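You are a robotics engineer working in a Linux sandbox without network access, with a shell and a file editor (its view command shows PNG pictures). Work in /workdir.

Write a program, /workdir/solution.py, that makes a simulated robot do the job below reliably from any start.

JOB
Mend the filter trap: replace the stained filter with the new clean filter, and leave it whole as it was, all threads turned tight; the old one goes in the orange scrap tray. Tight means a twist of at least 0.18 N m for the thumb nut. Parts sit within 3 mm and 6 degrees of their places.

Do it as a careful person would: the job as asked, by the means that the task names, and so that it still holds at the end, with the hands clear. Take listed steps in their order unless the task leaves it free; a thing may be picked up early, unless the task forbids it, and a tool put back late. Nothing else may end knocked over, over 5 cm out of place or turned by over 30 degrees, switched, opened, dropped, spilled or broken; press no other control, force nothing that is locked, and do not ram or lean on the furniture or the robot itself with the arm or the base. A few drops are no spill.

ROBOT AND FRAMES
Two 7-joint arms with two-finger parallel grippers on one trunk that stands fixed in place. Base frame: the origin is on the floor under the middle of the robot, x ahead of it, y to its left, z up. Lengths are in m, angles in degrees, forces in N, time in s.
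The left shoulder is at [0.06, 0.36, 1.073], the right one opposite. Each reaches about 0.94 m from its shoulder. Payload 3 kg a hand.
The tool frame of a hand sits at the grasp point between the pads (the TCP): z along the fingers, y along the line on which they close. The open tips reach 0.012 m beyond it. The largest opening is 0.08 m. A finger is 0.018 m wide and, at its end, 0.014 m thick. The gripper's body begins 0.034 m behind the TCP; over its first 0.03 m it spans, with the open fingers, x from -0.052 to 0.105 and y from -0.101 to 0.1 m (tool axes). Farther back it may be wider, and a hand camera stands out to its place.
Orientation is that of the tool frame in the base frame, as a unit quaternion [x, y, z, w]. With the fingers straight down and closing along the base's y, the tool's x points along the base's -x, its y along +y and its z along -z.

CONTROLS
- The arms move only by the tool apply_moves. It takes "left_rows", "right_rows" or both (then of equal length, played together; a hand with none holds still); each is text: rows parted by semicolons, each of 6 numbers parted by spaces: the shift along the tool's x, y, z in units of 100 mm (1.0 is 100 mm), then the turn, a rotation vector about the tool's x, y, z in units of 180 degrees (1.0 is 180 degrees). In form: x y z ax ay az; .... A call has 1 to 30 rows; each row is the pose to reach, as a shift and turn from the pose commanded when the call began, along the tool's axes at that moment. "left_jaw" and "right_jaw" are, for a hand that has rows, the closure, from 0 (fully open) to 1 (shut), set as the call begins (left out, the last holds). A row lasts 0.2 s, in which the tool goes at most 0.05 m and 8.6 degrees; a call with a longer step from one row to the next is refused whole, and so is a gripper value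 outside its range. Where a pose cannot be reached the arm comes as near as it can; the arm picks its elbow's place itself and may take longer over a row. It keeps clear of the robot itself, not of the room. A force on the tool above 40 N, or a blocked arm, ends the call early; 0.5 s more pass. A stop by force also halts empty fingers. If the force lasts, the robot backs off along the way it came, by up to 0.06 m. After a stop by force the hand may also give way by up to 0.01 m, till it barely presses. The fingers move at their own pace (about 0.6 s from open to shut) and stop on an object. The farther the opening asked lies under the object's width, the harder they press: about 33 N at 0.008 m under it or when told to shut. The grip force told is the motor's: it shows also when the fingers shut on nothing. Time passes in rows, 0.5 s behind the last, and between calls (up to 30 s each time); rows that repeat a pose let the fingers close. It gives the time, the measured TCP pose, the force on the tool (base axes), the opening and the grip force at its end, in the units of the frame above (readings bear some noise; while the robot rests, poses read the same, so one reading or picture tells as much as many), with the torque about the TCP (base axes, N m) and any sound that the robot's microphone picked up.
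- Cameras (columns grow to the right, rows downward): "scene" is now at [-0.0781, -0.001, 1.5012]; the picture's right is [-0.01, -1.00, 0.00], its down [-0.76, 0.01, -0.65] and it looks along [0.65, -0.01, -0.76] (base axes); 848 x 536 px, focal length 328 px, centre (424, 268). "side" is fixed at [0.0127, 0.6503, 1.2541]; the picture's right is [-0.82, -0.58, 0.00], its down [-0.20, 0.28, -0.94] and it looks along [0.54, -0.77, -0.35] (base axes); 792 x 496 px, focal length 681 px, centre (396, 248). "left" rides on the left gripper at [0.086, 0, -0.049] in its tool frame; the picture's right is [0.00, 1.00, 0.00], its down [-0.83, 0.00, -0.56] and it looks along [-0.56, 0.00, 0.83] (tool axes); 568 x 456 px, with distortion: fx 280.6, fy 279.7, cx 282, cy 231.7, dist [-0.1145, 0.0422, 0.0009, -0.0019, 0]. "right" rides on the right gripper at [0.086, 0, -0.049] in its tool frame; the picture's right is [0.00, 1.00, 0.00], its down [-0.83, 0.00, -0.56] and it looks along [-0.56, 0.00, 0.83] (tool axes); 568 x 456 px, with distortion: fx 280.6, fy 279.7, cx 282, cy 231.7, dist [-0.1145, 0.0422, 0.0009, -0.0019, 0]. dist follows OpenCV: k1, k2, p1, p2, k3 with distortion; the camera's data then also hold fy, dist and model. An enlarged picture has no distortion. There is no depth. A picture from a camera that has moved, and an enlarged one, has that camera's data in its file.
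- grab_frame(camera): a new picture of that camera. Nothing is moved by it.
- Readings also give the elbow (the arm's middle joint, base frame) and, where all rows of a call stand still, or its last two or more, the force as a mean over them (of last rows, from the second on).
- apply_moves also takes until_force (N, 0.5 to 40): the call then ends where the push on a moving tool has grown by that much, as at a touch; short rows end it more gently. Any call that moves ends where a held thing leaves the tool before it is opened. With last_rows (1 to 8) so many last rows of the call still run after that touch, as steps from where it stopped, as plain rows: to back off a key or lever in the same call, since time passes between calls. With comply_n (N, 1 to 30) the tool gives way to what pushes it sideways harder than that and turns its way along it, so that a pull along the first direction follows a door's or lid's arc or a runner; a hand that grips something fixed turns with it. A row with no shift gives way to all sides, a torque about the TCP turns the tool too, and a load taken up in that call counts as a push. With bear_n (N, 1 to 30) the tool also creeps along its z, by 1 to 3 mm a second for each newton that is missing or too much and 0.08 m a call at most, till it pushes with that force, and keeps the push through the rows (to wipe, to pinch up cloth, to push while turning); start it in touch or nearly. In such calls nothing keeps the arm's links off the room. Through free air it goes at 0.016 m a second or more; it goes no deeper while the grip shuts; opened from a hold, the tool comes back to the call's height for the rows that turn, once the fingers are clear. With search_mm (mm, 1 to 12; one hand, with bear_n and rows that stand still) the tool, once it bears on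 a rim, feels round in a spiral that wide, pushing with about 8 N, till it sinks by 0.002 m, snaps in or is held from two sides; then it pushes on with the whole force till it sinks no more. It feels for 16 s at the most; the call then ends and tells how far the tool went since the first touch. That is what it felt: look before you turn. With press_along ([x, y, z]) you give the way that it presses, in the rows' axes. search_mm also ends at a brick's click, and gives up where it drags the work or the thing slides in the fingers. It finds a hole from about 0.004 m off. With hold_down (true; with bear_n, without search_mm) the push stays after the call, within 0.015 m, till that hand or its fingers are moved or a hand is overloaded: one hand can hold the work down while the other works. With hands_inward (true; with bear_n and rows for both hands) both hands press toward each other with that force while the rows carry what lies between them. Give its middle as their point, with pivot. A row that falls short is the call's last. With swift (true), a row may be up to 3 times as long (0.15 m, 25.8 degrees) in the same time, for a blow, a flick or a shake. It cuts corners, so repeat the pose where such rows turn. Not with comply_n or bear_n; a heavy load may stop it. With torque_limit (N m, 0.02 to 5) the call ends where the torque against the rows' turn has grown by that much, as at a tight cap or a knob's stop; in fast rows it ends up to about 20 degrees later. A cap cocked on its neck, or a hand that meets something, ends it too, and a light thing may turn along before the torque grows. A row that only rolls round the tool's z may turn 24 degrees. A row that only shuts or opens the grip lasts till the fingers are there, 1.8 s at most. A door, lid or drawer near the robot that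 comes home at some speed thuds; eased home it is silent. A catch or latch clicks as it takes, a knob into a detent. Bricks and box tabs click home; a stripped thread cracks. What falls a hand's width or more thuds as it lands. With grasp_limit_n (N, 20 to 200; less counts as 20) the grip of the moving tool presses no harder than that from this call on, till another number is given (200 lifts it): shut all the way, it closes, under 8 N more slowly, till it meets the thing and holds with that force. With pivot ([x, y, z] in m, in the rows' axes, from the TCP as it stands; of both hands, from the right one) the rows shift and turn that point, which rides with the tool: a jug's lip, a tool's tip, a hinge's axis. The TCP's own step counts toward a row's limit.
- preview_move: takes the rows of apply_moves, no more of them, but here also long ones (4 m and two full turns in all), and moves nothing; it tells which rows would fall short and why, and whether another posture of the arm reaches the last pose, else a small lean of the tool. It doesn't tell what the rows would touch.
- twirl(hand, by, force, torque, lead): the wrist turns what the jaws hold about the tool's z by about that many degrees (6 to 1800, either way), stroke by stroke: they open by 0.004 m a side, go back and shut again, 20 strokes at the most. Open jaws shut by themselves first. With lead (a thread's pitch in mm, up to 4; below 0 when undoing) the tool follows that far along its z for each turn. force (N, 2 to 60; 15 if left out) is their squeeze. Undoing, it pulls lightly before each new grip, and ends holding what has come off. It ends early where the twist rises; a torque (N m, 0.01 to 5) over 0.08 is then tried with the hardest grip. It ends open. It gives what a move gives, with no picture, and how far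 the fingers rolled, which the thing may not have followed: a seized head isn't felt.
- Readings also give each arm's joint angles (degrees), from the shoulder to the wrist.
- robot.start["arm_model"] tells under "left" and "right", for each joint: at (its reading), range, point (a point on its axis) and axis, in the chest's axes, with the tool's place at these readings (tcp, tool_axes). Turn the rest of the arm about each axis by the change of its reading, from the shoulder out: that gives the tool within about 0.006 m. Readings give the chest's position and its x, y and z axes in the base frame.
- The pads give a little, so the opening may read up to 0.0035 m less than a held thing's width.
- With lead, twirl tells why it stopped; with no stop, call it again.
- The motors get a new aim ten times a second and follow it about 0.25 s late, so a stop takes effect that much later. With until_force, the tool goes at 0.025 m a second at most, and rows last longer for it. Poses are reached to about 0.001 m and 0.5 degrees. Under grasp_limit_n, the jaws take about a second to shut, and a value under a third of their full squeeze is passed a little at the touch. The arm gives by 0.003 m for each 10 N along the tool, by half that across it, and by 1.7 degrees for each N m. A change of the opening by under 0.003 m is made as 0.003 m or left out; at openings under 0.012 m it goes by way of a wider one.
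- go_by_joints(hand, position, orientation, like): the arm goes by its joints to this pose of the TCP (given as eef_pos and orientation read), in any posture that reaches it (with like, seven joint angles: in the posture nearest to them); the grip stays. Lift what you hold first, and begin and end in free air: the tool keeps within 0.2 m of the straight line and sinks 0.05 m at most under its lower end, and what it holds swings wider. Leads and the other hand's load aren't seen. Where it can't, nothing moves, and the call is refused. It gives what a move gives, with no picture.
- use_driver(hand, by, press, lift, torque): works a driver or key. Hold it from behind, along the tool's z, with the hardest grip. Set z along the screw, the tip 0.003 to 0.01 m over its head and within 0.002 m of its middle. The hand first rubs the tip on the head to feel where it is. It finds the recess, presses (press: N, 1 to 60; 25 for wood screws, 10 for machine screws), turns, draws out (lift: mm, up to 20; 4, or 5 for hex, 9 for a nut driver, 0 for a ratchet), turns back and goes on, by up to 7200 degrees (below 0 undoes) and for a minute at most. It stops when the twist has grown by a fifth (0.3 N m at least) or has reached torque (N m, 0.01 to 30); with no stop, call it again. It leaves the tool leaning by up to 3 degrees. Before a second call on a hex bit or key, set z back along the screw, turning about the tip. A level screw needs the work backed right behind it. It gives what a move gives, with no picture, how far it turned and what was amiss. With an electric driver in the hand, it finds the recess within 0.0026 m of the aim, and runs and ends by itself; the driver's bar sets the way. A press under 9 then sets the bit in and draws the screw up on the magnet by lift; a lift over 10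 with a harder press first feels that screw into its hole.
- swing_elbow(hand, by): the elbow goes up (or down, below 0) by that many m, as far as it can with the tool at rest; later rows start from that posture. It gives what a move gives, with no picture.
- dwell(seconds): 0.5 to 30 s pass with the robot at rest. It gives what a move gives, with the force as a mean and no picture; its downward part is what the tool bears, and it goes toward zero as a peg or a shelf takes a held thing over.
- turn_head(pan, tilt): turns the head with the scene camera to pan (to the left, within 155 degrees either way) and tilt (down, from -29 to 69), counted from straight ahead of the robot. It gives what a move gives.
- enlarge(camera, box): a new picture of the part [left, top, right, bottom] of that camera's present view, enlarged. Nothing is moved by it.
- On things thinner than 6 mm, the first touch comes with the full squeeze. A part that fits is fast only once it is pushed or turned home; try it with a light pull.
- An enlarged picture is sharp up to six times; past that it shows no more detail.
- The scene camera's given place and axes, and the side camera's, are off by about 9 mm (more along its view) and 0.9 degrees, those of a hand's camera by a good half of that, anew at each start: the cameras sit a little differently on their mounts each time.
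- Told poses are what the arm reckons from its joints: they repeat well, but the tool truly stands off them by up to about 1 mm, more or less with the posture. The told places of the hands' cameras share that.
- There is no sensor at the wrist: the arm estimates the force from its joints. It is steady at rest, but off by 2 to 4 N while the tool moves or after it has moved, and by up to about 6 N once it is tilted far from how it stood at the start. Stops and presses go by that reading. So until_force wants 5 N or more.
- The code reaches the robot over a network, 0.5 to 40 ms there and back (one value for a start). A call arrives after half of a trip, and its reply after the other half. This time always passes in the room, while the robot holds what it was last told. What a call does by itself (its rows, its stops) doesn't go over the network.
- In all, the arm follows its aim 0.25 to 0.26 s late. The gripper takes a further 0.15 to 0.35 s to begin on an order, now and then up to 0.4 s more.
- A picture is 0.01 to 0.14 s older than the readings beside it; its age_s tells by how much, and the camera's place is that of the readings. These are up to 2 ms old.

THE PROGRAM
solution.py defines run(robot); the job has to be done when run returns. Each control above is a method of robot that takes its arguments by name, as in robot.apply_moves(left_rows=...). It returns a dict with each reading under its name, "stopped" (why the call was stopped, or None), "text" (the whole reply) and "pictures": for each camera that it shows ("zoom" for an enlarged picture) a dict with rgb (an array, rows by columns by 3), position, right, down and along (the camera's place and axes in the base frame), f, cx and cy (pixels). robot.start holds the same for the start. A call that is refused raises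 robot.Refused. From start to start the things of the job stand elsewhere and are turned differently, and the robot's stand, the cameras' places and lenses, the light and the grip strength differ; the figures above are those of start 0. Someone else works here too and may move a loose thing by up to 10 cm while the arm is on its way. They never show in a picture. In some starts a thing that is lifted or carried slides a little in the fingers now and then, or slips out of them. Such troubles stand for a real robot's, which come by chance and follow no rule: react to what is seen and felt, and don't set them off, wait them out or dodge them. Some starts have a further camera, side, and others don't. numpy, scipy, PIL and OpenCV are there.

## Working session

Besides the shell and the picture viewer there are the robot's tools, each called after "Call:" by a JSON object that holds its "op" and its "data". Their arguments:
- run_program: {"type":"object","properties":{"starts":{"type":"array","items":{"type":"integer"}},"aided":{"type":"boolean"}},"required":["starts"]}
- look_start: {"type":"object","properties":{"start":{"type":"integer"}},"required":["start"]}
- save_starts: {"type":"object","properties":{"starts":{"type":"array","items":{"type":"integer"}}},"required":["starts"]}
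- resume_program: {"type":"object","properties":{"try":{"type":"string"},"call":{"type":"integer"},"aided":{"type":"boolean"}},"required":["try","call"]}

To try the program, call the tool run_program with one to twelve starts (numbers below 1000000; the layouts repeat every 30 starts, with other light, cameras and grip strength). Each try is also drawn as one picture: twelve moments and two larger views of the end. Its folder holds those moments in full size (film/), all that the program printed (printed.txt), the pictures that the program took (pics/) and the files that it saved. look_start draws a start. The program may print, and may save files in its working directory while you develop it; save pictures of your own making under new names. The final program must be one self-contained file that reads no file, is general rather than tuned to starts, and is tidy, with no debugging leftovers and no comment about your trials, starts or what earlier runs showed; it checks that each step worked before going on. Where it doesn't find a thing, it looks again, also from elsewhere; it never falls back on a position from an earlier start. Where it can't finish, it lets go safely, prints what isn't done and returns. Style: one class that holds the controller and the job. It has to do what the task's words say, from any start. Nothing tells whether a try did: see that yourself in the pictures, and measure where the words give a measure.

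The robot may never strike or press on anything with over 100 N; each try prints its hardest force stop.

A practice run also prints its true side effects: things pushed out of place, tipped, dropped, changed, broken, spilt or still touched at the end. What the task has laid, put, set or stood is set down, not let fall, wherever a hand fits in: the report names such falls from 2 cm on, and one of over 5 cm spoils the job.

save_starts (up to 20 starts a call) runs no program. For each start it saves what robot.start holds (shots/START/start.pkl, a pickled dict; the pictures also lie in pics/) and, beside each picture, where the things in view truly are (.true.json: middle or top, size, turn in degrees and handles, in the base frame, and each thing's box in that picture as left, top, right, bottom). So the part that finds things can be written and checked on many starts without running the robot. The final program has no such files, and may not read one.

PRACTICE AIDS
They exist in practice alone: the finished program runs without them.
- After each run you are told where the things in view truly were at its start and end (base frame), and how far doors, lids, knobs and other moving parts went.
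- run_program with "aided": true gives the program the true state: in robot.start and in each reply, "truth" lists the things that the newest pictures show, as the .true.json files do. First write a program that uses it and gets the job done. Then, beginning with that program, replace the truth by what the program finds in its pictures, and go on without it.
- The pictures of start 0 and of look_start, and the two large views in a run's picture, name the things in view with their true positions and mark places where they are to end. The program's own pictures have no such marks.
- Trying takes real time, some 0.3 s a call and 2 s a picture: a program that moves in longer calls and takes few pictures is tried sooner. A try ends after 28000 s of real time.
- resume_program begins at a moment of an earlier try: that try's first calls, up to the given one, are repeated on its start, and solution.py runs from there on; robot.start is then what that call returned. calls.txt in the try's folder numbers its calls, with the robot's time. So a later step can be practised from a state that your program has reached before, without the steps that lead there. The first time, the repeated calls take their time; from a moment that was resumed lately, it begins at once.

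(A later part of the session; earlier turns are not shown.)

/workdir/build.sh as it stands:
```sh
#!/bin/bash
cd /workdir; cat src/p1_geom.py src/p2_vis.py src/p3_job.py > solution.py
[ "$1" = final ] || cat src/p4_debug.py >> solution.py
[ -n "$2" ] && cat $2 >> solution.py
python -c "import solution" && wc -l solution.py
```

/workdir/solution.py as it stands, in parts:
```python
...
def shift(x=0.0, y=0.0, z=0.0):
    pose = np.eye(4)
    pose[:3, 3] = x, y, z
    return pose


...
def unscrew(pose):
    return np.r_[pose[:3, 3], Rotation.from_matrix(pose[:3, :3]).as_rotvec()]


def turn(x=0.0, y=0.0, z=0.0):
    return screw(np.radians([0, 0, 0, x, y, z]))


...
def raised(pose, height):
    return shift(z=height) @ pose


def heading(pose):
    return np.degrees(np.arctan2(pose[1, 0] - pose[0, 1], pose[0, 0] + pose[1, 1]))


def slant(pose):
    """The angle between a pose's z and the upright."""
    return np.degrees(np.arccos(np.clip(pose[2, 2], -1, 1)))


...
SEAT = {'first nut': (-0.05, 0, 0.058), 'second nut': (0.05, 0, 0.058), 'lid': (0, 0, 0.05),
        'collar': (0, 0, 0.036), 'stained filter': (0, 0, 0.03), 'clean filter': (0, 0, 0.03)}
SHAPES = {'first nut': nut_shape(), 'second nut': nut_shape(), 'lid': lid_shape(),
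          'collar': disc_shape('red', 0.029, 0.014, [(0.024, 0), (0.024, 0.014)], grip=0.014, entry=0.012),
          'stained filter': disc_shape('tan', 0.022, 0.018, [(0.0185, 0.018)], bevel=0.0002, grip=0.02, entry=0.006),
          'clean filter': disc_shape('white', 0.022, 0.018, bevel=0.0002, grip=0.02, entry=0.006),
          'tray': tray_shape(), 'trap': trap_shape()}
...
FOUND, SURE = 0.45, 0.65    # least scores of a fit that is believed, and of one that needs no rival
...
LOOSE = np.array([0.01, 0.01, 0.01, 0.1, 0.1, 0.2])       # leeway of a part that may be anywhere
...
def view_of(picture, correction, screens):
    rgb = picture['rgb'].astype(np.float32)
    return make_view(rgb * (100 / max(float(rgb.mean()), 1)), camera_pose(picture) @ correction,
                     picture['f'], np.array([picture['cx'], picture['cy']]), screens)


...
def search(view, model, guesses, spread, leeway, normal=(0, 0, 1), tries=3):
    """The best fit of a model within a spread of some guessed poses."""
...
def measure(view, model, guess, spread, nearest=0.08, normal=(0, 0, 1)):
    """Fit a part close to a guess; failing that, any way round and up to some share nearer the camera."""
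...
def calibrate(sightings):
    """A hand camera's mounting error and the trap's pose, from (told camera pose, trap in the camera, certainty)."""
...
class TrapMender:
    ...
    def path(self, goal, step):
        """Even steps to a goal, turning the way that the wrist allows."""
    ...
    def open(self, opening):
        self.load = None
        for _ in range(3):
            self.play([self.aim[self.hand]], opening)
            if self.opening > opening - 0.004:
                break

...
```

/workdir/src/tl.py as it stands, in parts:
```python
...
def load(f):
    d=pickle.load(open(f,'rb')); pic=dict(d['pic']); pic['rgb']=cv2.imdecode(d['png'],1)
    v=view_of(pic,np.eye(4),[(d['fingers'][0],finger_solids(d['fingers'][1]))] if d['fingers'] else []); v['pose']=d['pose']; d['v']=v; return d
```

Call:
{"op": "run_program", "data": {"starts": [103,113,118,122,146,123,125,149,141,124,127,126], "aided": false}}

```text
start 103: the program ran to its end; ended at 692 s after 395 calls; force stops 0; side effects: none; picture: runs/020_start103/film.png
truly, at the start (base frame, m): clean filter middle [0.685, -0.112, 0.769], turned 104.0 degrees; red collar middle [0.77, 0.0, 0.803], turned -90.0 degrees; trap lid middle [0.77, 0.0, 0.825], turned -90.0 degrees; thumb nut middle [0.77, 0.05, 0.826], turned -90.0 degrees; thumb nut middle [0.77, -0.05, 0.826], turned -90.0 degrees; orange scrap tray top [0.845, -0.112, 0.767], turned -95.0 degrees; bench scale tare button middle [0.874, 0.215, 0.779], slid to -0.0 (shut 0.0, open 0.002); scrap tray middle [0.846, -0.112, 0.777], turned -95.0 degrees
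truly, at the end (base frame, m): clean filter middle [0.771, 0.0, 0.799], turned 72.0 degrees; red collar middle [0.77, 0.0, 0.803], turned -71.0 degrees; trap lid middle [0.77, 0.0, 0.825], turned -90.0 degrees; thumb nut middle [0.77, 0.05, 0.826], turned 147.0 degrees; thumb nut middle [0.77, -0.05, 0.826], turned -122.0 degrees; stained filter middle [0.851, -0.122, 0.776], turned -90.0 degrees; orange scrap tray top [0.845, -0.112, 0.767], turned -95.0 degrees
truly, parts that move: bench scale tare button slides from 0 (shut) to 2 (open) mm: -0 at the start, -0 to -0 on the way, -0 at the end; cleaning spray trigger turns from 0 (shut) to 20 (open) degrees: -0 at the start, -0 to -0 on the way, -0 at the end
The trap is mended.

start 113: the program ran to its end; ended at 755 s after 451 calls; force stops 0; side effects: none; picture: runs/020_start113/film.png
truly, at the start (base frame, m): clean filter middle [0.65, -0.153, 0.769], turned -143.0 degrees; red collar middle [0.77, 0.05, 0.803], turned -90.0 degrees; trap lid middle [0.77, 0.05, 0.825], turned -90.0 degrees; thumb nut middle [0.77, 0.1, 0.826], turned -90.0 degrees; thumb nut middle [0.77, 0.0, 0.826], turned -90.0 degrees; orange scrap tray top [0.811, -0.152, 0.764], turned 178.0 degrees
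truly, at the end (base frame, m): clean filter middle [0.77, 0.05, 0.799], turned -150.0 degrees; red collar middle [0.77, 0.049, 0.803], turned -102.0 degrees; trap lid middle [0.77, 0.05, 0.825], turned -90.0 degrees; thumb nut middle [0.77, 0.1, 0.826], turned -126.0 degrees; thumb nut middle [0.77, 0.0, 0.826], turned 133.0 degrees; stained filter middle [0.813, -0.152, 0.773], turned 2.0 degrees; orange scrap tray top [0.811, -0.152, 0.764], turned 178.0 degrees
truly, parts that move: bench scale tare button slides from 0 (shut) to 2 (open) mm: -0 at the start, -0 to -0 on the way, -0 at the end; cleaning spray trigger turns from 0 (shut) to 20 (open) degrees: -0 at the start, -0 to -0 on the way, -0 at the end
The trap is mended.

start 118: the program ran to its end; ended at 2398 s after 1318 calls; force stops 0; side effects: none; picture: runs/020_start118/film.png
truly, at the start (base frame, m): clean filter middle [0.677, -0.075, 0.769], turned 137.0 degrees; red collar middle [0.77, 0.05, 0.803], turned -90.0 degrees; trap lid middle [0.77, 0.05, 0.825], turned -90.0 degrees; thumb nut middle [0.77, 0.1, 0.826], turned -90.0 degrees; thumb nut middle [0.77, 0.0, 0.826], turned -90.0 degrees; orange scrap tray top [0.848, -0.135, 0.764], turned 45.0 degrees; scrap tray middle [0.848, -0.135, 0.774], turned 45.0 degrees; bench scale tare button middle [0.874, 0.265, 0.779], slid to -0.0 (shut 0.0, open 0.002)
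truly, at the end (base frame, m): clean filter middle [0.77, 0.05, 0.799], turned 121.0 degrees; red collar middle [0.77, 0.049, 0.803], turned -100.0 degrees; trap lid middle [0.77, 0.049, 0.825], turned -90.0 degrees; thumb nut middle [0.669, 0.051, 0.768], turned -157.0 degrees; thumb nut middle [0.77, 0.0, 0.826], turned -124.0 degrees; stained filter middle [0.84, -0.145, 0.773], turned -90.0 degrees; orange scrap tray top [0.848, -0.135, 0.764], turned 45.0 degrees
truly, parts that move: bench scale tare button slides from 0 (shut) to 2 (open) mm: -0 at the start, -0 to -0 on the way, -0 at the end; cleaning spray trigger turns from 0 (shut) to 20 (open) degrees: -0 at the start, -0 to -0 on the way, -0 at the end
Stopped: it did not work after several tries.
Not done: tighten the second nut.

start 122: the program ran to its end; ended at 655 s after 393 calls; force stops 0; side effects: none; picture: runs/020_start122/film.png
truly, at the start (base frame, m): clean filter middle [0.788, 0.063, 0.769], turned -132.0 degrees; red collar middle [0.67, 0.2, 0.803], turned -90.0 degrees; trap lid middle [0.67, 0.2, 0.825], turned -90.0 degrees; thumb nut middle [0.67, 0.25, 0.826], turned -90.0 degrees; thumb nut middle [0.67, 0.15, 0.826], turned -90.0 degrees; orange scrap tray top [0.656, 0.002, 0.764], turned 108.0 degrees; scrap tray middle [0.656, 0.002, 0.774], turned 108.0 degrees; bench scale tare button middle [0.774, 0.415, 0.779], slid to -0.0 (shut 0.0, open 0.002)
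truly, at the end (base frame, m): clean filter middle [0.67, 0.2, 0.799], turned 166.0 degrees; red collar middle [0.671, 0.201, 0.803], turned -81.0 degrees; trap lid middle [0.671, 0.2, 0.825], turned -90.0 degrees; thumb nut middle [0.67, 0.25, 0.826], turned -115.0 degrees; thumb nut middle [0.67, 0.15, 0.826], turned -78.0 degrees; stained filter middle [0.656, 0.003, 0.773], turned -54.0 degrees; orange scrap tray top [0.656, 0.002, 0.764], turned 108.0 degrees
truly, parts that move: bench scale tare button slides from 0 (shut) to 2 (open) mm: -0 at the start, -0 to -0 on the way, -0 at the end; cleaning spray trigger turns from 0 (shut) to 20 (open) degrees: -0 at the start, -0 to -0 on the way, -0 at the end
The trap is mended.

start 146: the program ran to its end; ended at 661 s after 393 calls; force stops 0; side effects: none; picture: runs/020_start146/film.png
truly, at the start (base frame, m): clean filter middle [0.557, -0.221, 0.769], turned -8.0 degrees; red collar middle [0.67, 0.0, 0.803], turned -90.0 degrees; trap lid middle [0.67, 0.0, 0.825], turned -90.0 degrees; thumb nut middle [0.67, 0.05, 0.826], turned -90.0 degrees; thumb nut middle [0.67, -0.05, 0.826], turned -90.0 degrees; orange scrap tray top [0.681, -0.199, 0.764], turned 180.0 degrees; bench scale tare button middle [0.774, 0.215, 0.779], slid to -0.0 (shut 0.0, open 0.002); bench scale middle [0.86, 0.27, 0.769], turned -90.0 degrees; batch card middle [0.81, 0.07, 0.761], turned -86.0 degrees; scrap tray middle [0.681, -0.199, 0.774], turned 180.0 degrees; vaporiser core middle [0.807, 0.463, 0.772], turned -86.0 degrees
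truly, at the end (base frame, m): clean filter middle [0.67, 0.0, 0.799], turned 8.0 degrees; red collar middle [0.671, 0.0, 0.803], turned -81.0 degrees; trap lid middle [0.671, 0.0, 0.825], turned -90.0 degrees; thumb nut middle [0.67, 0.05, 0.826], turned 133.0 degrees; thumb nut middle [0.67, -0.05, 0.826], turned -117.0 degrees; stained filter middle [0.679, -0.198, 0.773], turned -75.0 degrees; orange scrap tray top [0.681, -0.199, 0.764], turned 180.0 degrees
truly, parts that move: bench scale tare button slides from 0 (shut) to 2 (open) mm: -0 at the start, -0 to -0 on the way, -0 at the end; cleaning spray trigger turns from 0 (shut) to 20 (open) degrees: -0 at the start, -0 to -0 on the way, -0 at the end
The trap is mended.

start 123: the program ran to its end; ended at 654 s after 393 calls; force stops 0; side effects: none; picture: runs/020_start123/film.png
truly, at the start (base frame, m): clean filter middle [0.594, -0.137, 0.769], turned 111.0 degrees; red collar middle [0.72, 0.05, 0.803], turned -90.0 degrees; trap lid middle [0.72, 0.05, 0.825], turned -90.0 degrees; thumb nut middle [0.72, 0.1, 0.826], turned -90.0 degrees; thumb nut middle [0.72, 0.0, 0.826], turned -90.0 degrees; orange scrap tray top [0.754, -0.125, 0.764], turned -132.0 degrees; scrap tray middle [0.754, -0.125, 0.774], turned -132.0 degrees; bench scale tare button middle [0.824, 0.265, 0.779], slid to -0.0 (shut 0.0, open 0.002); batch card middle [0.86, 0.12, 0.761], turned -86.0 degrees
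truly, at the end (base frame, m): clean filter middle [0.72, 0.05, 0.799], turned 113.0 degrees; red collar middle [0.72, 0.05, 0.803], turned -100.0 degrees; trap lid middle [0.72, 0.05, 0.825], turned -90.0 degrees; thumb nut middle [0.72, 0.1, 0.826], turned -109.0 degrees; thumb nut middle [0.72, 0.0, 0.826], turned 129.0 degrees; stained filter middle [0.754, -0.124, 0.773], turned -150.0 degrees; orange scrap tray top [0.754, -0.125, 0.764], turned -132.0 degrees
truly, parts that move: bench scale tare button slides from 0 (shut) to 2 (open) mm: -0 at the start, -0 to -0 on the way, -0 at the end; cleaning spray trigger turns from 0 (shut) to 20 (open) degrees: -0 at the start, -0 to -0 on the way, -0 at the end
The trap is mended.

start 125: the program ran to its end; ended at 661 s after 394 calls; force stops 0; side effects: none; picture: runs/020_start125/film.png
truly, at the start (base frame, m): clean filter middle [0.603, 0.074, 0.769], turned 12.0 degrees; red collar middle [0.72, 0.05, 0.803], turned -90.0 degrees; trap lid middle [0.72, 0.05, 0.825], turned -90.0 degrees; thumb nut middle [0.72, 0.1, 0.826], turned -90.0 degrees; thumb nut middle [0.72, 0.0, 0.826], turned -90.0 degrees; orange scrap tray top [0.757, -0.138, 0.764], turned 138.0 degrees; scrap tray middle [0.757, -0.138, 0.774], turned 138.0 degrees
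truly, at the end (base frame, m): clean filter middle [0.72, 0.05, 0.799], turned 2.0 degrees; red collar middle [0.72, 0.05, 0.803], turned -100.0 degrees; trap lid middle [0.72, 0.051, 0.825], turned -89.0 degrees; thumb nut middle [0.72, 0.1, 0.826], turned -117.0 degrees; thumb nut middle [0.72, 0.0, 0.826], turned 143.0 degrees; stained filter middle [0.758, -0.138, 0.773], turned -118.0 degrees; orange scrap tray top [0.757, -0.138, 0.764], turned 138.0 degrees
truly, parts that move: bench scale tare button slides from 0 (shut) to 2 (open) mm: -0 at the start, -0 to -0 on the way, -0 at the end; cleaning spray trigger turns from 0 (shut) to 20 (open) degrees: -0 at the start, -0 to -0 on the way, -0 at the end
The trap is mended.

start 149: the program ran to its end; ended at 818 s after 489 calls; force stops 0; side effects: none; picture: runs/020_start149/film.png
truly, at the start (base frame, m): clean filter middle [0.557, 0.054, 0.769], turned 90.0 degrees; red collar middle [0.67, 0.0, 0.803], turned -90.0 degrees; trap lid middle [0.67, 0.0, 0.825], turned -90.0 degrees; thumb nut middle [0.67, 0.05, 0.826], turned -90.0 degrees; thumb nut middle [0.67, -0.05, 0.826], turned -90.0 degrees; orange scrap tray top [0.748, -0.162, 0.764], turned -20.0 degrees; bench scale tare button middle [0.774, 0.215, 0.779], slid to -0.0 (shut 0.0, open 0.002); batch card middle [0.81, 0.07, 0.761], turned -86.0 degrees; bench scale middle [0.86, 0.27, 0.769], turned -90.0 degrees; scrap tray middle [0.748, -0.162, 0.774], turned -20.0 degrees; rubber stamp middle [0.93, 0.07, 0.799], turned -90.0 degrees; vaporiser core middle [0.808, 0.463, 0.772], turned -86.0 degrees
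truly, at the end (base frame, m): clean filter middle [0.67, 0.0, 0.799], turned 89.0 degrees; red collar middle [0.67, -0.001, 0.803], turned -129.0 degrees; trap lid middle [0.671, -0.001, 0.825], turned -90.0 degrees; thumb nut middle [0.67, 0.05, 0.826], turned 51.0 degrees; thumb nut middle [0.67, -0.05, 0.826], turned -123.0 degrees; stained filter middle [0.748, -0.162, 0.773], turned -120.0 degrees; orange scrap tray top [0.748, -0.162, 0.764], turned -20.0 degrees
truly, parts that move: bench scale tare button slides from 0 (shut) to 2 (open) mm: -0 at the start, -0 to -0 on the way, -0 at the end; cleaning spray trigger turns from 0 (shut) to 20 (open) degrees: -0 at the start, -0 to -0 on the way, -0 at the end
Trouble: the first nut has left the fingers.
Trouble: the second nut has left the fingers.
Trouble: the second nut has left the fingers.
The trap is mended.

start 141: the program ran to its end; ended at 649 s after 392 calls; force stops 0; side effects: none; picture: runs/020_start141/film.png
truly, at the start (base frame, m): clean filter middle [0.415, -0.021, 0.769], turned 42.0 degrees; red collar middle [0.57, 0.2, 0.803], turned -90.0 degrees; trap lid middle [0.57, 0.2, 0.825], turned -90.0 degrees; thumb nut middle [0.57, 0.25, 0.826], turned -90.0 degrees; thumb nut middle [0.57, 0.15, 0.826], turned -90.0 degrees; orange scrap tray top [0.591, 0.004, 0.764], turned -25.0 degrees; scrap tray middle [0.591, 0.004, 0.774], turned -25.0 degrees; bench scale tare button middle [0.674, 0.415, 0.779], slid to -0.0 (shut 0.0, open 0.002)
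truly, at the end (base frame, m): clean filter middle [0.57, 0.2, 0.799], turned 13.0 degrees; red collar middle [0.57, 0.2, 0.803], turned -90.0 degrees; trap lid middle [0.571, 0.201, 0.825], turned -90.0 degrees; thumb nut middle [0.57, 0.25, 0.826], turned -111.0 degrees; thumb nut middle [0.57, 0.15, 0.826], turned -103.0 degrees; stained filter middle [0.592, 0.004, 0.773], turned -135.0 degrees; orange scrap tray top [0.591, 0.004, 0.764], turned -25.0 degrees; bench scale tare button middle [0.674, 0.415, 0.779], slid to -0.0 (shut 0.0, open 0.002)
truly, parts that move: bench scale tare button slides from 0 (shut) to 2 (open) mm: -0 at the start, -0 to -0 on the way, -0 at the end; cleaning spray trigger turns from 0 (shut) to 20 (open) degrees: -0 at the start, -0 to -0 on the way, -0 at the end
The trap is mended.

start 124: the program ran to its end; ended at 659 s after 386 calls; force stops 0; side effects: none; picture: runs/020_start124/film.png
truly, at the start (base frame, m): clean filter middle [0.468, 0.072, 0.769], turned 150.0 degrees; red collar middle [0.57, 0.1, 0.803], turned -90.0 degrees; trap lid middle [0.57, 0.1, 0.825], turned -90.0 degrees; thumb nut middle [0.57, 0.15, 0.826], turned -90.0 degrees; thumb nut middle [0.57, 0.05, 0.826], turned -90.0 degrees; orange scrap tray top [0.578, -0.022, 0.767], turned -110.0 degrees; scrap tray middle [0.578, -0.023, 0.777], turned -110.0 degrees; bench scale tare button middle [0.674, 0.315, 0.779], slid to -0.0 (shut 0.0, open 0.002); bench scale middle [0.76, 0.37, 0.769], turned -90.0 degrees; vaporiser core middle [0.707, 0.563, 0.772], turned -86.0 degrees; vaporiser core middle [0.725, 0.609, 0.772], turned 78.0 degrees; batch card middle [0.71, 0.17, 0.761], turned -86.0 degrees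; sponge middle [0.83, -0.09, 0.776]
truly, at the end (base frame, m): clean filter middle [0.57, 0.1, 0.799], turned 147.0 degrees; red collar middle [0.571, 0.1, 0.803], turned -80.0 degrees; trap lid middle [0.57, 0.1, 0.825], turned -90.0 degrees; thumb nut middle [0.57, 0.15, 0.826], turned -139.0 degrees; thumb nut middle [0.57, 0.05, 0.826], turned 143.0 degrees; stained filter middle [0.588, -0.024, 0.776], turned 90.0 degrees; orange scrap tray top [0.578, -0.022, 0.767], turned -110.0 degrees
truly, parts that move: bench scale tare button slides from 0 (shut) to 2 (open) mm: -0 at the start, -0 to -0 on the way, -0 at the end; cleaning spray trigger turns from 0 (shut) to 20 (open) degrees: -0 at the start, -0 to -0 on the way, -0 at the end
The trap is mended.

start 127: the program ran to its end; ended at 645 s after 385 calls; force stops 0; side effects: none; picture: runs/020_start127/film.png
truly, at the start (base frame, m): clean filter middle [0.639, 0.089, 0.769], turned 12.0 degrees; red collar middle [0.72, 0.2, 0.803], turned -90.0 degrees; trap lid middle [0.72, 0.2, 0.825], turned -90.0 degrees; thumb nut middle [0.72, 0.25, 0.826], turned -90.0 degrees; thumb nut middle [0.72, 0.15, 0.826], turned -90.0 degrees; orange scrap tray top [0.792, 0.086, 0.767], turned -86.0 degrees; scrap tray middle [0.792, 0.086, 0.777], turned -86.0 degrees
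truly, at the end (base frame, m): clean filter middle [0.72, 0.2, 0.799], turned -29.0 degrees; red collar middle [0.72, 0.2, 0.803], turned -100.0 degrees; trap lid middle [0.72, 0.199, 0.825], turned -90.0 degrees; thumb nut middle [0.72, 0.25, 0.826], turned -89.0 degrees; thumb nut middle [0.72, 0.15, 0.826], turned -107.0 degrees; stained filter middle [0.792, 0.077, 0.776], turned 106.0 degrees; orange scrap tray top [0.792, 0.086, 0.767], turned -86.0 degrees
truly, parts that move: bench scale tare button slides from 0 (shut) to 2 (open) mm: -0 at the start, -0 to -0 on the way, -0 at the end; cleaning spray trigger turns from 0 (shut) to 20 (open) degrees: -0 at the start, -0 to -0 on the way, -0 at the end
The trap is mended.

start 126: the program ran to its end; ended at 372 s after 231 calls; force stops 0; side effects: none; picture: runs/020_start126/film.png
truly, at the start (base frame, m): clean filter middle [0.686, -0.043, 0.769], turned 107.0 degrees; red collar middle [0.57, 0.1, 0.803], turned -90.0 degrees; trap lid middle [0.57, 0.1, 0.825], turned -90.0 degrees; thumb nut middle [0.57, 0.15, 0.826], turned -90.0 degrees; thumb nut middle [0.57, 0.05, 0.826], turned -90.0 degrees; orange scrap tray top [0.527, -0.053, 0.764], turned 81.0 degrees; scrap tray middle [0.527, -0.053, 0.774], turned 81.0 degrees; sponge middle [0.83, -0.09, 0.776]; bench scale tare button middle [0.674, 0.315, 0.779], slid to -0.0 (shut 0.0, open 0.002); cleaning spray trigger middle [0.99, -0.129, 0.94], turned to -0.0 degrees (shut 0.0, open 20.0); ink pad middle [0.835, 0.05, 0.768], turned -90.0 degrees; cleaning spray middle [0.98, -0.1, 0.872], turned 110.0 degrees; batch card middle [0.71, 0.17, 0.761], turned -86.0 degrees
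truly, at the end (base frame, m): clean filter middle [0.686, -0.043, 0.769], turned 107.0 degrees; red collar middle [0.57, 0.1, 0.803], turned -90.0 degrees; trap lid middle [0.57, 0.1, 0.825], turned -90.0 degrees; thumb nut middle [0.57, 0.15, 0.826], turned -90.0 degrees; thumb nut middle [0.462, 0.132, 0.772], turned 125.0 degrees; orange scrap tray top [0.527, -0.053, 0.764], turned 81.0 degrees
truly, parts that move: bench scale tare button slides from 0 (shut) to 2 (open) mm: -0 at the start, -0 to -0 on the way, -0 at the end; cleaning spray trigger turns from 0 (shut) to 20 (open) degrees: -0 at the start, -0 to -0 on the way, -0 at the end
Trouble: the first nut has left the fingers.
Stopped: it did not work after several tries.
Not done: take off the first nut; take off the second nut; take off the lid; take off the collar; scrap the stained filter; put in the clean filter; put in the collar; put in the lid; tighten the first nut; tighten the second nut.
```

```bash
cd /workdir && cp solution.py final_v1.py && ./build.sh && head -5 runs/020_start118/calls.txt; ls runs/020_start118 | head; ls runs/020_start118/pics | wc -l
```

```text
1557 solution.py
1 2.0 s apply_moves
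2 4.2 s apply_moves
3 5.4 s turn_head
4 5.4 s grab_frame
5 5.4 s enlarge
calls.txt
film
film.png
pics
printed.txt
solution.py
288
```

Call:
{"op": "run_program", "data": {"starts": [118,126], "aided": true}}

```text
start 118: the program ran to its end; ended at 724 s after 417 calls; force stops 0; side effects: none; picture: runs/021_start118/film.png
truly, at the start (base frame, m): clean filter middle [0.677, -0.075, 0.769], turned 137.0 degrees; red collar middle [0.77, 0.05, 0.803], turned -90.0 degrees; trap lid middle [0.77, 0.05, 0.825], turned -90.0 degrees; thumb nut middle [0.77, 0.1, 0.826], turned -90.0 degrees; thumb nut middle [0.77, 0.0, 0.826], turned -90.0 degrees; orange scrap tray top [0.848, -0.135, 0.764], turned 45.0 degrees; scrap tray middle [0.848, -0.135, 0.774], turned 45.0 degrees; bench scale tare button middle [0.874, 0.265, 0.779], slid to -0.0 (shut 0.0, open 0.002)
truly, at the end (base frame, m): clean filter middle [0.77, 0.049, 0.799], turned 150.0 degrees; red collar middle [0.771, 0.05, 0.803], turned -100.0 degrees; trap lid middle [0.77, 0.049, 0.825], turned -90.0 degrees; thumb nut middle [0.77, 0.1, 0.826], turned -135.0 degrees; thumb nut middle [0.77, 0.0, 0.826], turned -162.0 degrees; stained filter middle [0.84, -0.144, 0.773], turned -90.0 degrees; orange scrap tray top [0.848, -0.135, 0.764], turned 45.0 degrees
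truly, parts that move: bench scale tare button slides from 0 (shut) to 2 (open) mm: -0 at the start, -0 to -0 on the way, -0 at the end; cleaning spray trigger turns from 0 (shut) to 20 (open) degrees: -0 at the start, -0 to -0 on the way, -0 at the end
The trap is mended.
sim 724 s, real 674 s, calls 417

start 126: the program ran to its end; ended at 682 s after 390 calls; force stops 0; side effects: none; picture: runs/021_start126/film.png
truly, at the start (base frame, m): clean filter middle [0.686, -0.043, 0.769], turned 107.0 degrees; red collar middle [0.57, 0.1, 0.803], turned -90.0 degrees; trap lid middle [0.57, 0.1, 0.825], turned -90.0 degrees; thumb nut middle [0.57, 0.15, 0.826], turned -90.0 degrees; thumb nut middle [0.57, 0.05, 0.826], turned -90.0 degrees; orange scrap tray top [0.527, -0.053, 0.764], turned 81.0 degrees; scrap tray middle [0.527, -0.053, 0.774], turned 81.0 degrees; sponge middle [0.83, -0.09, 0.776]; bench scale tare button middle [0.674, 0.315, 0.779], slid to -0.0 (shut 0.0, open 0.002); cleaning spray trigger middle [0.99, -0.129, 0.94], turned to -0.0 degrees (shut 0.0, open 20.0); ink pad middle [0.835, 0.05, 0.768], turned -90.0 degrees; cleaning spray middle [0.98, -0.1, 0.872], turned 110.0 degrees; batch card middle [0.71, 0.17, 0.761], turned -86.0 degrees
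truly, at the end (base frame, m): clean filter middle [0.57, 0.1, 0.799], turned 117.0 degrees; red collar middle [0.57, 0.1, 0.803], turned -81.0 degrees; trap lid middle [0.57, 0.1, 0.825], turned -90.0 degrees; thumb nut middle [0.57, 0.15, 0.826], turned -103.0 degrees; thumb nut middle [0.57, 0.05, 0.826], turned 138.0 degrees; stained filter middle [0.527, -0.052, 0.773], turned -30.0 degrees; orange scrap tray top [0.527, -0.053, 0.764], turned 81.0 degrees
truly, parts that move: bench scale tare button slides from 0 (shut) to 2 (open) mm: -0 at the start, -0 to -0 on the way, -0 at the end; cleaning spray trigger turns from 0 (shut) to 20 (open) degrees: -0 at the start, -0 to -0 on the way, -0 at the end
The trap is mended.
sim 682 s, real 667 s, calls 390
```

```bash
cd /workdir && ls runs/020_start126/pics | tr '\n' ' ' | sed 's/[0-9]*_[a-z]*.json //g' | cut -c1-1500; echo; awk '{printf "%s:%s:%s ", $1,$2,substr($4,1,2)}' runs/020_start126/calls.txt | cut -c1-3800; echo; cat runs/020_start126/pics/$(ls runs/020_start126/pics | grep json | tail -1) | head -c 700
```

```text
000_left.png 000_right.png 000_scene.png 000_side.png 005_scene.png 006_zoom.png 008_zoom.png 011_zoom.png 013_zoom.png 016_zoom.png 018_zoom.png 020_zoom.png 023_zoom.png 025_zoom.png 030_zoom.png 032_zoom.png 035_zoom.png 037_zoom.png 039_zoom.png 042_zoom.png 044_zoom.png 046_zoom.png 050_zoom.png 107_zoom.png 115_zoom.png 116_zoom.png 119_zoom.png 127_zoom.png 131_zoom.png 133_zoom.png 139_zoom.png 143_zoom.png 149_zoom.png 152_zoom.png 154_zoom.png 160_zoom.png 164_zoom.png 170_zoom.png 173_zoom.png 175_zoom.png 181_zoom.png 185_zoom.png 191_zoom.png 194_zoom.png 196_zoom.png 202_zoom.png 206_zoom.png 212_zoom.png 215_zoom.png 217_zoom.png 223_zoom.png 227_zoom.png 233_zoom.png 236_zoom.png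 238_zoom.png 243_zoom.png 248_zoom.png 253_zoom.png 256_zoom.png 258_zoom.png 264_zoom.png 

1:1.6:ap 2:3.9:ap 3:5.0:tu 4:5.1:gr 5:5.1:en 6:10.1:ap 7:10.1:en 8:11.6:ap 9:11.6:en 10:14.9:ap 11:15.0:en 12:17.3:ap 13:17.3:en 14:19.6:ap 15:19.6:en 16:21.7:ap 17:21.8:en 18:24.1:ap 19:24.1:en 20:26.2:ap 21:26.2:en 22:27.6:ap 23:31.7:ap 24:34.4:ap 25:34.5:en 26:36.2:ap 27:36.2:en 28:39.5:ap 29:39.5:en 30:41.8:ap 31:41.8:en 32:44.1:ap 33:44.1:en 34:46.3:ap 35:46.3:en 36:48.6:ap 37:48.6:en 38:51.0:ap 39:51.0:en 40:57.9:ap 41:59.8:ap 42:59.9:en 43:63.8:ap 44:67.5:ap 45:68.4:ap 46:69.2:ap 47:70.3:ap 48:73.2:ap 49:76.9:ap 50:77.8:ap 51:78.5:ap 52:79.9:ap 53:82.8:ap 54:86.4:ap 55:87.3:ap 56:88.0:ap 57:89.4:ap 58:92.3:ap 59:95.9:ap 60:96.8:ap 61:97.5:ap 62:98.9:ap 63:101.8:ap 64:105.4:ap 65:106.3:ap 66:107.0:ap 67:108.6:ap 68:111.5:ap 69:115.1:ap 70:116.0:ap 71:116.8:ap 72:117.7:ap 73:120.6:ap 74:124.2:ap 75:125.1:ap 76:125.8:ap 77:127.4:ap 78:130.3:ap 79:133.9:ap 80:134.8:ap 81:135.6:ap 82:136.9:ap 83:139.8:ap 84:143.2:ap 85:144.1:ap 86:145.8:ap 87:145.9:en 88:148.3:ap 89:149.0:ap 90:150.4:ap 91:151.7:ap 92:153.1:ap 93:154.6:ap 94:154.6:en 95:155.6:en 96:157.9:ap 97:158.8:ap 98:158.9:en 99:160.1:ap 100:166.7:ap 101:168.0:ap 102:169.1:ap 103:170.8:ap 104:170.9:en 105:178.7:ap 106:180.5:ap 107:180.5:en 108:181.9:ap 109:181.9:en 110:185.3:ap 111:186.4:ap 112:187.5:ap 113:189.1:ap 114:189.1:en 115:192.2:ap 116:193.5:ap 117:194.7:ap 118:194.7:en 119:195.8:ap 120:202.3:ap 121:203.4:ap 122:205.2:ap 123:205.2:en 124:208.1:ap 125:209.8:ap 126:209.8:en 127:210.8:ap 128:210.9:en 129:214.2:ap 130:215.2:ap 131:216.3:ap 132:217.8:ap 133:217.9:en 134:220.9:ap 135:222.3:ap 136:223.4:ap 137:223.4:en 138:224.5:ap 139:231.0:ap 140:232.2:ap 141:233.9:ap 142:233.9:en 143:236.8:ap 144:238.5:ap 145:238.6:en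 146:239.7:ap 147:239.8:en 148:243.2:ap 149:244.2:ap 150:245.3:ap 151:246.8:ap 152:246.9:en 153:250.0:ap 154:251.3:ap 155:252.4:ap 156:252.5:en 157:253.5:ap 158:260.1:ap 159:261.2:ap 160:262.9:ap 161:263.0:en 162:265.8:ap 163:267.6:ap 164:267.6:en 165:268.6:ap 166:268.6:en 167:271.9:ap 168:272.8:ap 169:273.9:ap 170:275.5:ap 171:275.5:en 172:278.7:ap 173:280.0:ap 174:281.1:ap 175:281.2:en 176:282.2:ap 177:288.8:ap 178:289.9:ap 179:291.6:ap 180:291.7:en 181:294.6:ap 182:296.3:ap 183:296.4:en 184:297.4:ap 185:297.4:en 186:300.8:ap 187:301.9:ap 188:303.0:ap 189:304.5:ap 190:304.6:en 191:308.0:ap 192:309.3:ap 193:310.4:ap 194:310.5:en 195:311.5:ap 196:318.1:ap 197:319.0:ap 198:320.8:ap 199:320.8:en 200:323.7:ap 201:325.4:ap 202:325.4:en 203:326.4:ap 204:326.5:en 205:329.9:ap 206:331.0:ap 207:331.9:ap 208:333.4:ap 209:333.5:en 210:336.7:ap 211:338.0:ap 212:339.2:ap 213:339.2:en 214:340.3:ap 215:346.8:ap 216:347.9:ap 217:349.7:ap 218:349.7:en 219:352.6:ap 220:354.4:ap 221:354.4:en 222:355.4:ap 223:355.4:en 224:358.8:ap 225:359.8:ap 226:361.0:ap 227:362.5:ap 228:362.5:en 229:364.9:ap 230:366.8:ap 231:371.8:ap 

{"position": [0.4411, 0.1173, 0.9113], "right": [0.571, -0.8209, -0.0007], "down": [-0.7899, -0.5491, -0.2731], "along": [0.2237, 0.1565, -0.962], "f": 1046.1, "cx": 290.8, "cy": 93.2, "age_s": 0.041}
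```

```bash
cd /workdir && cat > mz.py <<'EOF'
import sys, cv2, numpy as np
cols = int(sys.argv[1]); run = sys.argv[2]; ims = []
for n in sys.argv[3].split(','):
    im = cv2.imread('/workdir/runs/%s/pics/%03d_zoom.png' % (run, int(n)))
    w = 1440 // cols; im = cv2.resize(im, (w, int(w * 0.8)), interpolation=cv2.INTER_AREA)
    cv2.putText(im, n, (5, 18), 0, .6, (0, 255, 255), 2); ims.append(im)
while len(ims) % cols: ims.append(ims[0] * 0)
cv2.imwrite('/workdir/v/m.png', np.vstack([np.hstack(ims[i:i + cols]) for i in range(0, len(ims), cols)]))
EOF
python mz.py 4 020_start126 107,115,116,119,127,131,133,139,143,149,152,154
```

```text
(no output)
```

View /workdir/v/m.png

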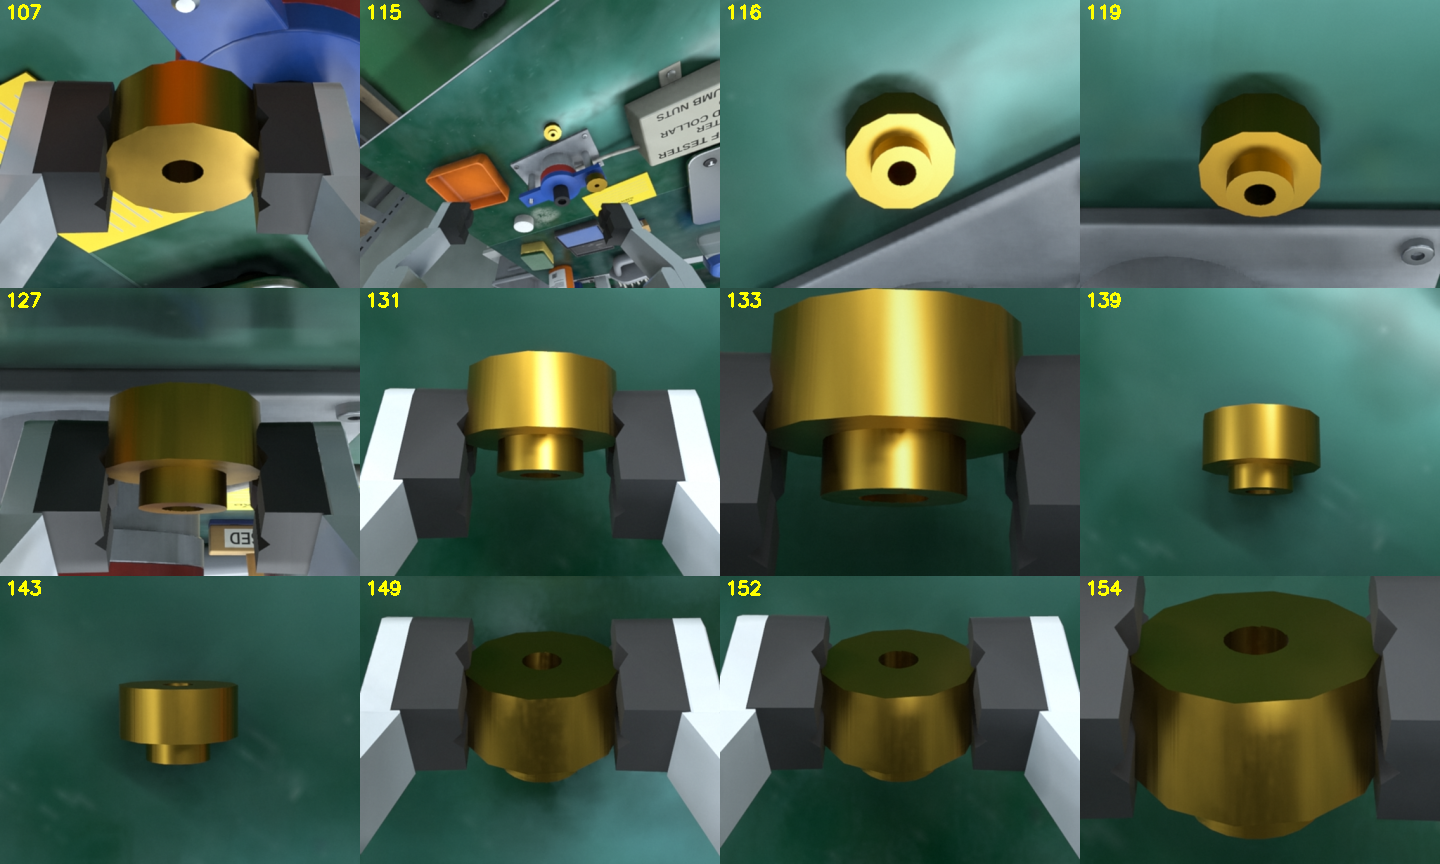

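```bash
cd /workdir && ls runs/020_start118/pics | grep zoom.png | cut -d_ -f1 | sort -n | sed -n '55,110p' | tr '\n' ' '; echo; awk '{printf "%s:%.1f:%s ", $1,$2-p,substr($4,1,2); p=$2}' runs/020_start118/calls.txt | cut -d' ' -f310-560
```

```text
292 296 301 306 312 316 321 325 330 336 342 345 399 405 410 413 467 469 516 519 521 526 531 536 539 592 594 641 644 646 651 655 660 663 716 718 764 768 770 775 779 784 787 839 841 888 891 893 898 902 907 910 962 964 1010 1013 
310:2.7:ap 311:0.9:ap 312:1.2:ap 313:2.9:ap 314:1.1:ap 315:2.9:ap 316:1.0:ap 317:1.1:ap 318:3.3:ap 319:1.2:ap 320:2.9:ap 321:0.9:ap 322:1.1:ap 323:3.0:ap 324:0.9:ap 325:2.9:ap 326:0.9:ap 327:1.0:ap 328:2.9:ap 329:1.1:ap 330:3.1:ap 331:0.9:ap 332:1.1:ap 333:3.0:ap 334:1.1:ap 335:2.9:ap 336:0.9:ap 337:1.2:ap 338:2.9:ap 339:1.1:ap 340:3.0:ap 341:0.9:ap 342:1.1:ap 343:3.2:ap 344:1.3:ap 345:2.9:ap 346:0.9:ap 347:1.2:ap 348:1.5:ap 349:1.5:ap 350:11.7:tw 351:0.8:ap 352:1.5:ap 353:0.0:en 354:1.4:ap 355:4.2:ap 356:3.9:ap 357:1.5:ap 358:0.1:en 359:1.2:ap 360:4.0:ap 361:1.1:ap 362:1.7:ap 363:0.1:en 364:3.5:ap 365:1.0:ap 366:0.0:en 367:1.2:ap 368:1.3:ap 369:1.1:ap 370:6.5:ap 371:0.9:ap 372:0.8:ap 373:1.5:ap 374:2.7:ap 375:1.0:ap 376:1.1:ap 377:2.9:ap 378:1.2:ap 379:2.9:ap 380:0.9:ap 381:1.1:ap 382:3.0:ap 383:1.5:ap 384:2.9:ap 385:1.0:ap 386:1.1:ap 387:2.9:ap 388:1.4:ap 389:2.9:ap 390:0.9:ap 391:1.2:ap 392:3.0:ap 393:1.4:ap 394:2.9:ap 395:0.9:ap 396:1.2:ap 397:2.9:ap 398:1.5:ap 399:2.9:ap 400:1.0:ap 401:1.1:ap 402:2.9:ap 403:1.4:ap 404:2.9:ap 405:1.0:ap 406:1.1:ap 407:2.9:ap 408:1.6:ap 409:2.9:ap 410:0.9:ap 411:1.1:ap 412:1.6:ap 413:1.1:ap 414:11.6:tw 415:0.8:ap 416:1.5:ap 417:0.0:en 418:6.0:ap 419:0.0:en 420:4.0:ap 421:3.7:ap 422:0.9:ap 423:0.7:ap 424:1.4:ap 425:3.1:ap 426:3.6:ap 427:0.9:ap 428:0.7:ap 429:1.6:ap 430:2.9:ap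 431:3.5:ap 432:1.0:ap 433:0.7:ap 434:1.5:ap 435:3.0:ap 436:3.5:ap 437:0.9:ap 438:0.8:ap 439:1.3:ap 440:2.9:ap 441:3.7:ap 442:0.9:ap 443:0.7:ap 444:1.4:ap 445:2.9:ap 446:3.5:ap 447:1.0:ap 448:0.7:ap 449:1.6:ap 450:2.9:ap 451:3.8:ap 452:0.9:ap 453:0.8:ap 454:1.5:ap 455:3.0:ap 456:3.5:ap 457:0.9:ap 458:0.7:ap 459:1.4:ap 460:2.9:ap 461:3.6:ap 462:0.9:ap 463:1.7:ap 464:0.0:en 465:3.0:ap 466:0.9:ap 467:0.0:en 468:1.2:ap 469:0.0:en 470:3.4:ap 471:1.1:ap 472:1.0:ap 473:1.5:ap 474:0.0:en 475:1.7:ap 476:1.1:ap 477:1.6:ap 478:0.0:en 479:1.3:ap 480:3.9:ap 481:1.1:ap 482:1.8:ap 483:0.0:en 484:3.5:ap 485:1.0:ap 486:0.0:en 487:1.0:ap 488:1.3:ap 489:1.1:ap 490:6.6:ap 491:0.9:ap 492:0.8:ap 493:1.5:ap 494:2.9:ap 495:0.9:ap 496:1.1:ap 497:3.0:ap 498:1.3:ap 499:2.9:ap 500:1.0:ap 501:0.9:ap 502:3.0:ap 503:1.2:ap 504:2.9:ap 505:0.9:ap 506:1.1:ap 507:3.0:ap 508:1.1:ap 509:2.9:ap 510:0.9:ap 511:1.2:ap 512:2.9:ap 513:1.6:ap 514:2.9:ap 515:0.9:ap 516:1.1:ap 517:3.0:ap 518:1.5:ap 519:2.9:ap 520:1.0:ap 521:1.1:ap 522:2.9:ap 523:1.6:ap 524:2.9:ap 525:0.9:ap 526:1.2:ap 527:2.9:ap 528:1.5:ap 529:3.1:ap 530:0.9:ap 531:1.1:ap 532:1.5:ap 533:1.1:ap 534:11.7:tw 535:0.7:ap 536:1.6:ap 537:0.0:en 538:6.0:ap 539:0.0:en 540:4.0:ap 541:3.5:ap 542:1.0:ap 543:0.7:ap 544:1.5:ap 545:3.0:ap 546:3.3:ap 547:0.9:ap 548:0.7:ap 549:1.6:ap 550:3.1:ap 551:3.5:ap 552:0.9:ap 553:0.8:ap 554:1.9:ap 555:2.9:ap 556:3.6:ap 557:0.9:ap 558:0.7:ap 559:1.0:ap 560:2.9:ap
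```

```bash
cd /workdir && python mz.py 3 020_start118 399,467,469,592,594,716
```

```text
(no output)
```

View /workdir/v/m.png

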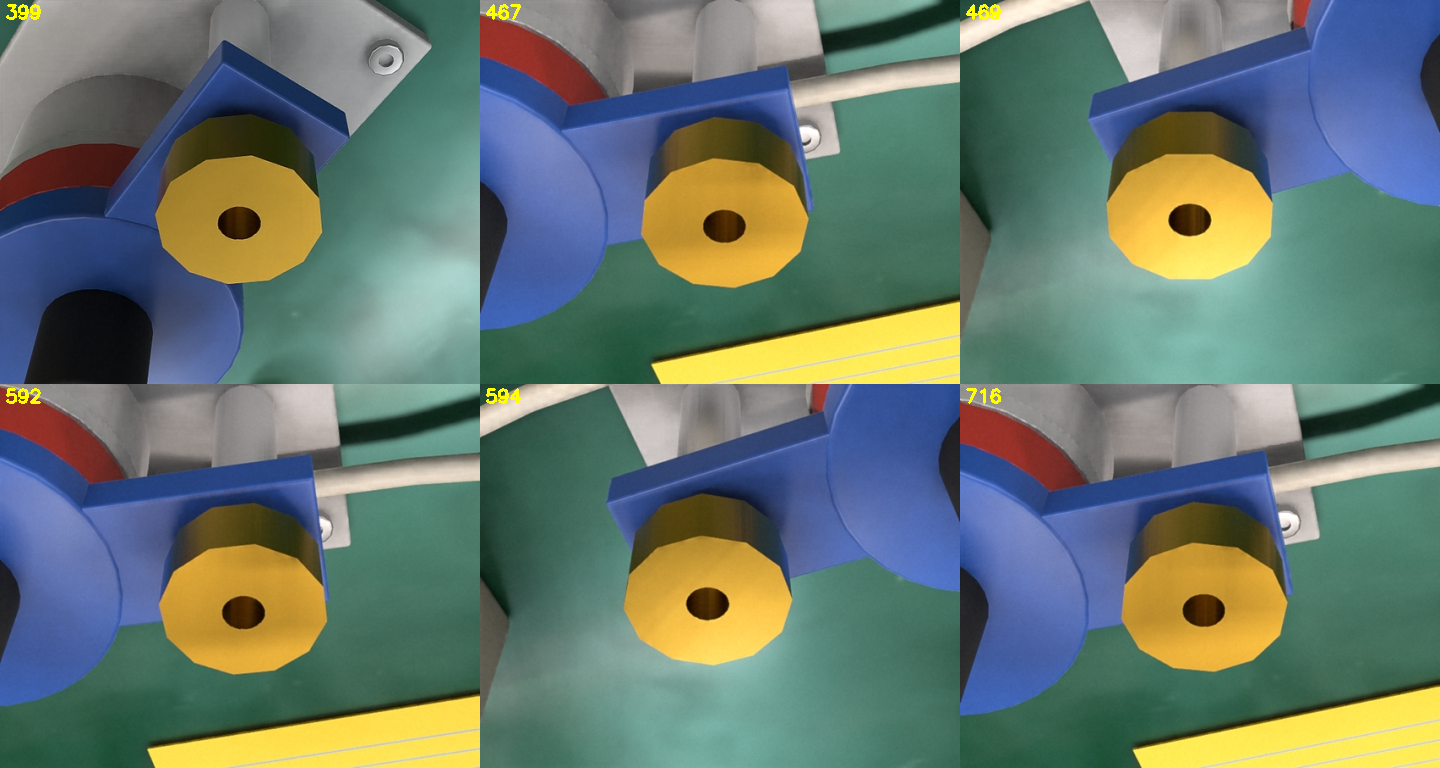

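```bash
cd /workdir && grep -E "^TRAP" runs/021_start118/log.txt; grep -E "SEE inspect (first|second) nut" runs/021_start118/log.txt | tail -8; for r in runs/018_* runs/021_*; do grep -A4 "twist_holds" $r/log.txt | grep "SEE inspect" | sed -E 's/.*nut at/ /' | cut -c1-110; done
```

```text
TRAP right [769.9  49.7 761.3] yaw 89.93 slant 0.11 fix [-0.9 -1.7  4.9 12.1  7.9  0.3]
TRAP left [769.1  48.6 758.6] yaw 89.60 slant 0.14 fix [ 1.2  1.3 -0.2  1.6  1.7  4.2]
  SEE inspect first nut at [670.4  39.7 769.8] slant 0.1 yaw -0.2 ERR [-0.6 -0.3  1.8] tilt 0 yaw 67.0 score 0.97 0.5s
  SEE inspect second nut at [769.3  98.7 824.7] slant 0.2 yaw 89.6 ERR [-0.7 -1.3 -1.3] tilt 0 yaw -90.0 score 0.98 0.7s
  SEE inspect second nut at [670.  120.  767.1] slant 0.1 yaw -30.0 ERR [-1.  -1.  -0.9] tilt 0 yaw 172.0 score 0.98 0.6s
  SEE inspect first nut at [670.4  39.7 769.8] slant 0.1 yaw -0.2 ERR [ 56.4 -34.3   1.8] tilt 0 yaw 53.0 score 0.00 2.1s
  SEE inspect first nut at [613.5  74.1 769.8] slant 0.1 yaw -0.2 ERR [-0.5  0.1  1.8] tilt 0 yaw 53.0 score 0.98 0.5s
  SEE inspect first nut at [770.2  -0.4 828. ] slant 0.1 yaw 89.9 ERR [ 0.2 -0.4  2. ] tilt 0 yaw -162.0 score 0.99 0.7s
  SEE inspect second nut at [669.7 119.7 767.2] slant 0.1 yaw -30.0 ERR [-1.3 -1.3 -0.8] tilt 0 yaw 172.0 score 1.00 0.5s
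  SEE inspect second nut at [769.1  98.8 825. ] slant 0.2 yaw 89.6 ERR [-0.9 -1.2 -1. ] tilt 0 yaw -135.0 score 0.94 0.8s
```

```bash
cd /workdir && cat > src/replay.py <<'EOF'
import sys, json, glob; sys.path.insert(0, '/workdir')
import numpy as np, cv2
from solution import *
np.set_printoptions(precision=1, suppress=True, linewidth=200)
def pic(run, n, cam='zoom'):
    b = '/workdir/runs/%s/pics/%03d_%s' % (run, n, cam)
    d = json.load(open(b + '.json')); d['rgb'] = cv2.imread(b + '.png')[..., ::-1].copy(); return d
def nums(run): return sorted(int(p.split('/')[-1].split('_')[0]) for p in glob.glob('/workdir/runs/%s/pics/*_zoom.png' % run))
def calib(run, ns, xy, verbose=False):
    model = SHAPES['trap']; trap = shift(*xy, 0.76) @ turn(z=90); corr = np.eye(4); S = []
    v = view_of(pic(run, ns[0]), corr, [])
    trap = search(v, model, [raised(trap, z) @ turn(z=a) for z in (0, -0.02, 0.02) for a in (0, -5, 5)], 0.06, LOOSE)['pose']
    for n in ns[1:]:
        v = view_of(pic(run, n), corr, [])
        fit = search(v, model, [raised(trap, z) for z in (0, -0.006, 0.006)], 0.02, LOOSE)
        if verbose: print(n, '%.2f' % fit['score'], fit['pose'][:3, 3] * 1000, heading(fit['pose']))
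        if fit['score'] > FOUND:
            S.append((v['pose'] @ inv(corr), inv(v['pose']) @ fit['pose'], fit['certainty'])); corr, trap = calibrate(S)
    return corr, trap, S
if __name__ == '__main__':
    run = '020_start118'; N = nums(run); print(N[:18])
    corr, trap, S = calib(run, N[9:17], (0.77, 0.05), True)
    print(trap[:3, 3] * 1000, heading(trap), slant(trap), unscrew(corr) * 1000)
    seat = trap @ shift(*SEAT['second nut'])
    for n in (467, 469, 592, 594, 716, 718, 839, 841, 962):
        v = view_of(pic(run, n), corr, [])
        f = measure(v, SHAPES['second nut'], seat, 0.012)
        print(n, '%.2f' % f['score'], (f['pose'] - seat)[:3, 3] * 1000, slant(f['pose']))
EOF
python src/replay.py
```

```text
[6, 9, 11, 13, 16, 18, 20, 23, 25, 30, 33, 35, 38, 40, 42, 45, 47, 54]
33 0.92 [767.5  47.6 757.2] 89.71134233416473
35 0.87 [768.6  49.4 757.9] 89.79529874091934
38 0.90 [768.8  48.1 757.6] 89.6894386737181
40 0.88 [770.   48.7 759. ] 89.40935965060314
42 0.92 [768.9  48.8 757.6] 89.48760006721042
45 0.91 [769.   48.6 757.7] 89.75091325540747
47 0.90 [769.   48.6 757.2] 89.70572720454112
[769.1  48.6 757.5] 89.72743515765744 0.2003753649495561 [1.1 0.9 0.6 2.3 2.4 2.6]
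467 0.99 [0.6 0.7 2.6] 0.20569923580857186
469 0.98 [0.9 0.2 2.9] 0.06454259633505034
592 0.99 [0.4 0.6 2.7] 0.19670115805440946
594 1.00 [0.8 0.2 3. ] 0.04607721022638343
716 0.99 [0.7 0.5 2.9] 0.2263176149436369
718 0.99 [0.8 0.3 2.8] 0.023279707853029186
839 0.99 [0.5 0.4 2.7] 0.27469689653920604
841 1.00 [0.7 0.4 2.9] 0.030586741388086508
962 0.99 [0.7 0.3 2.7] 0.28111129701191234
```

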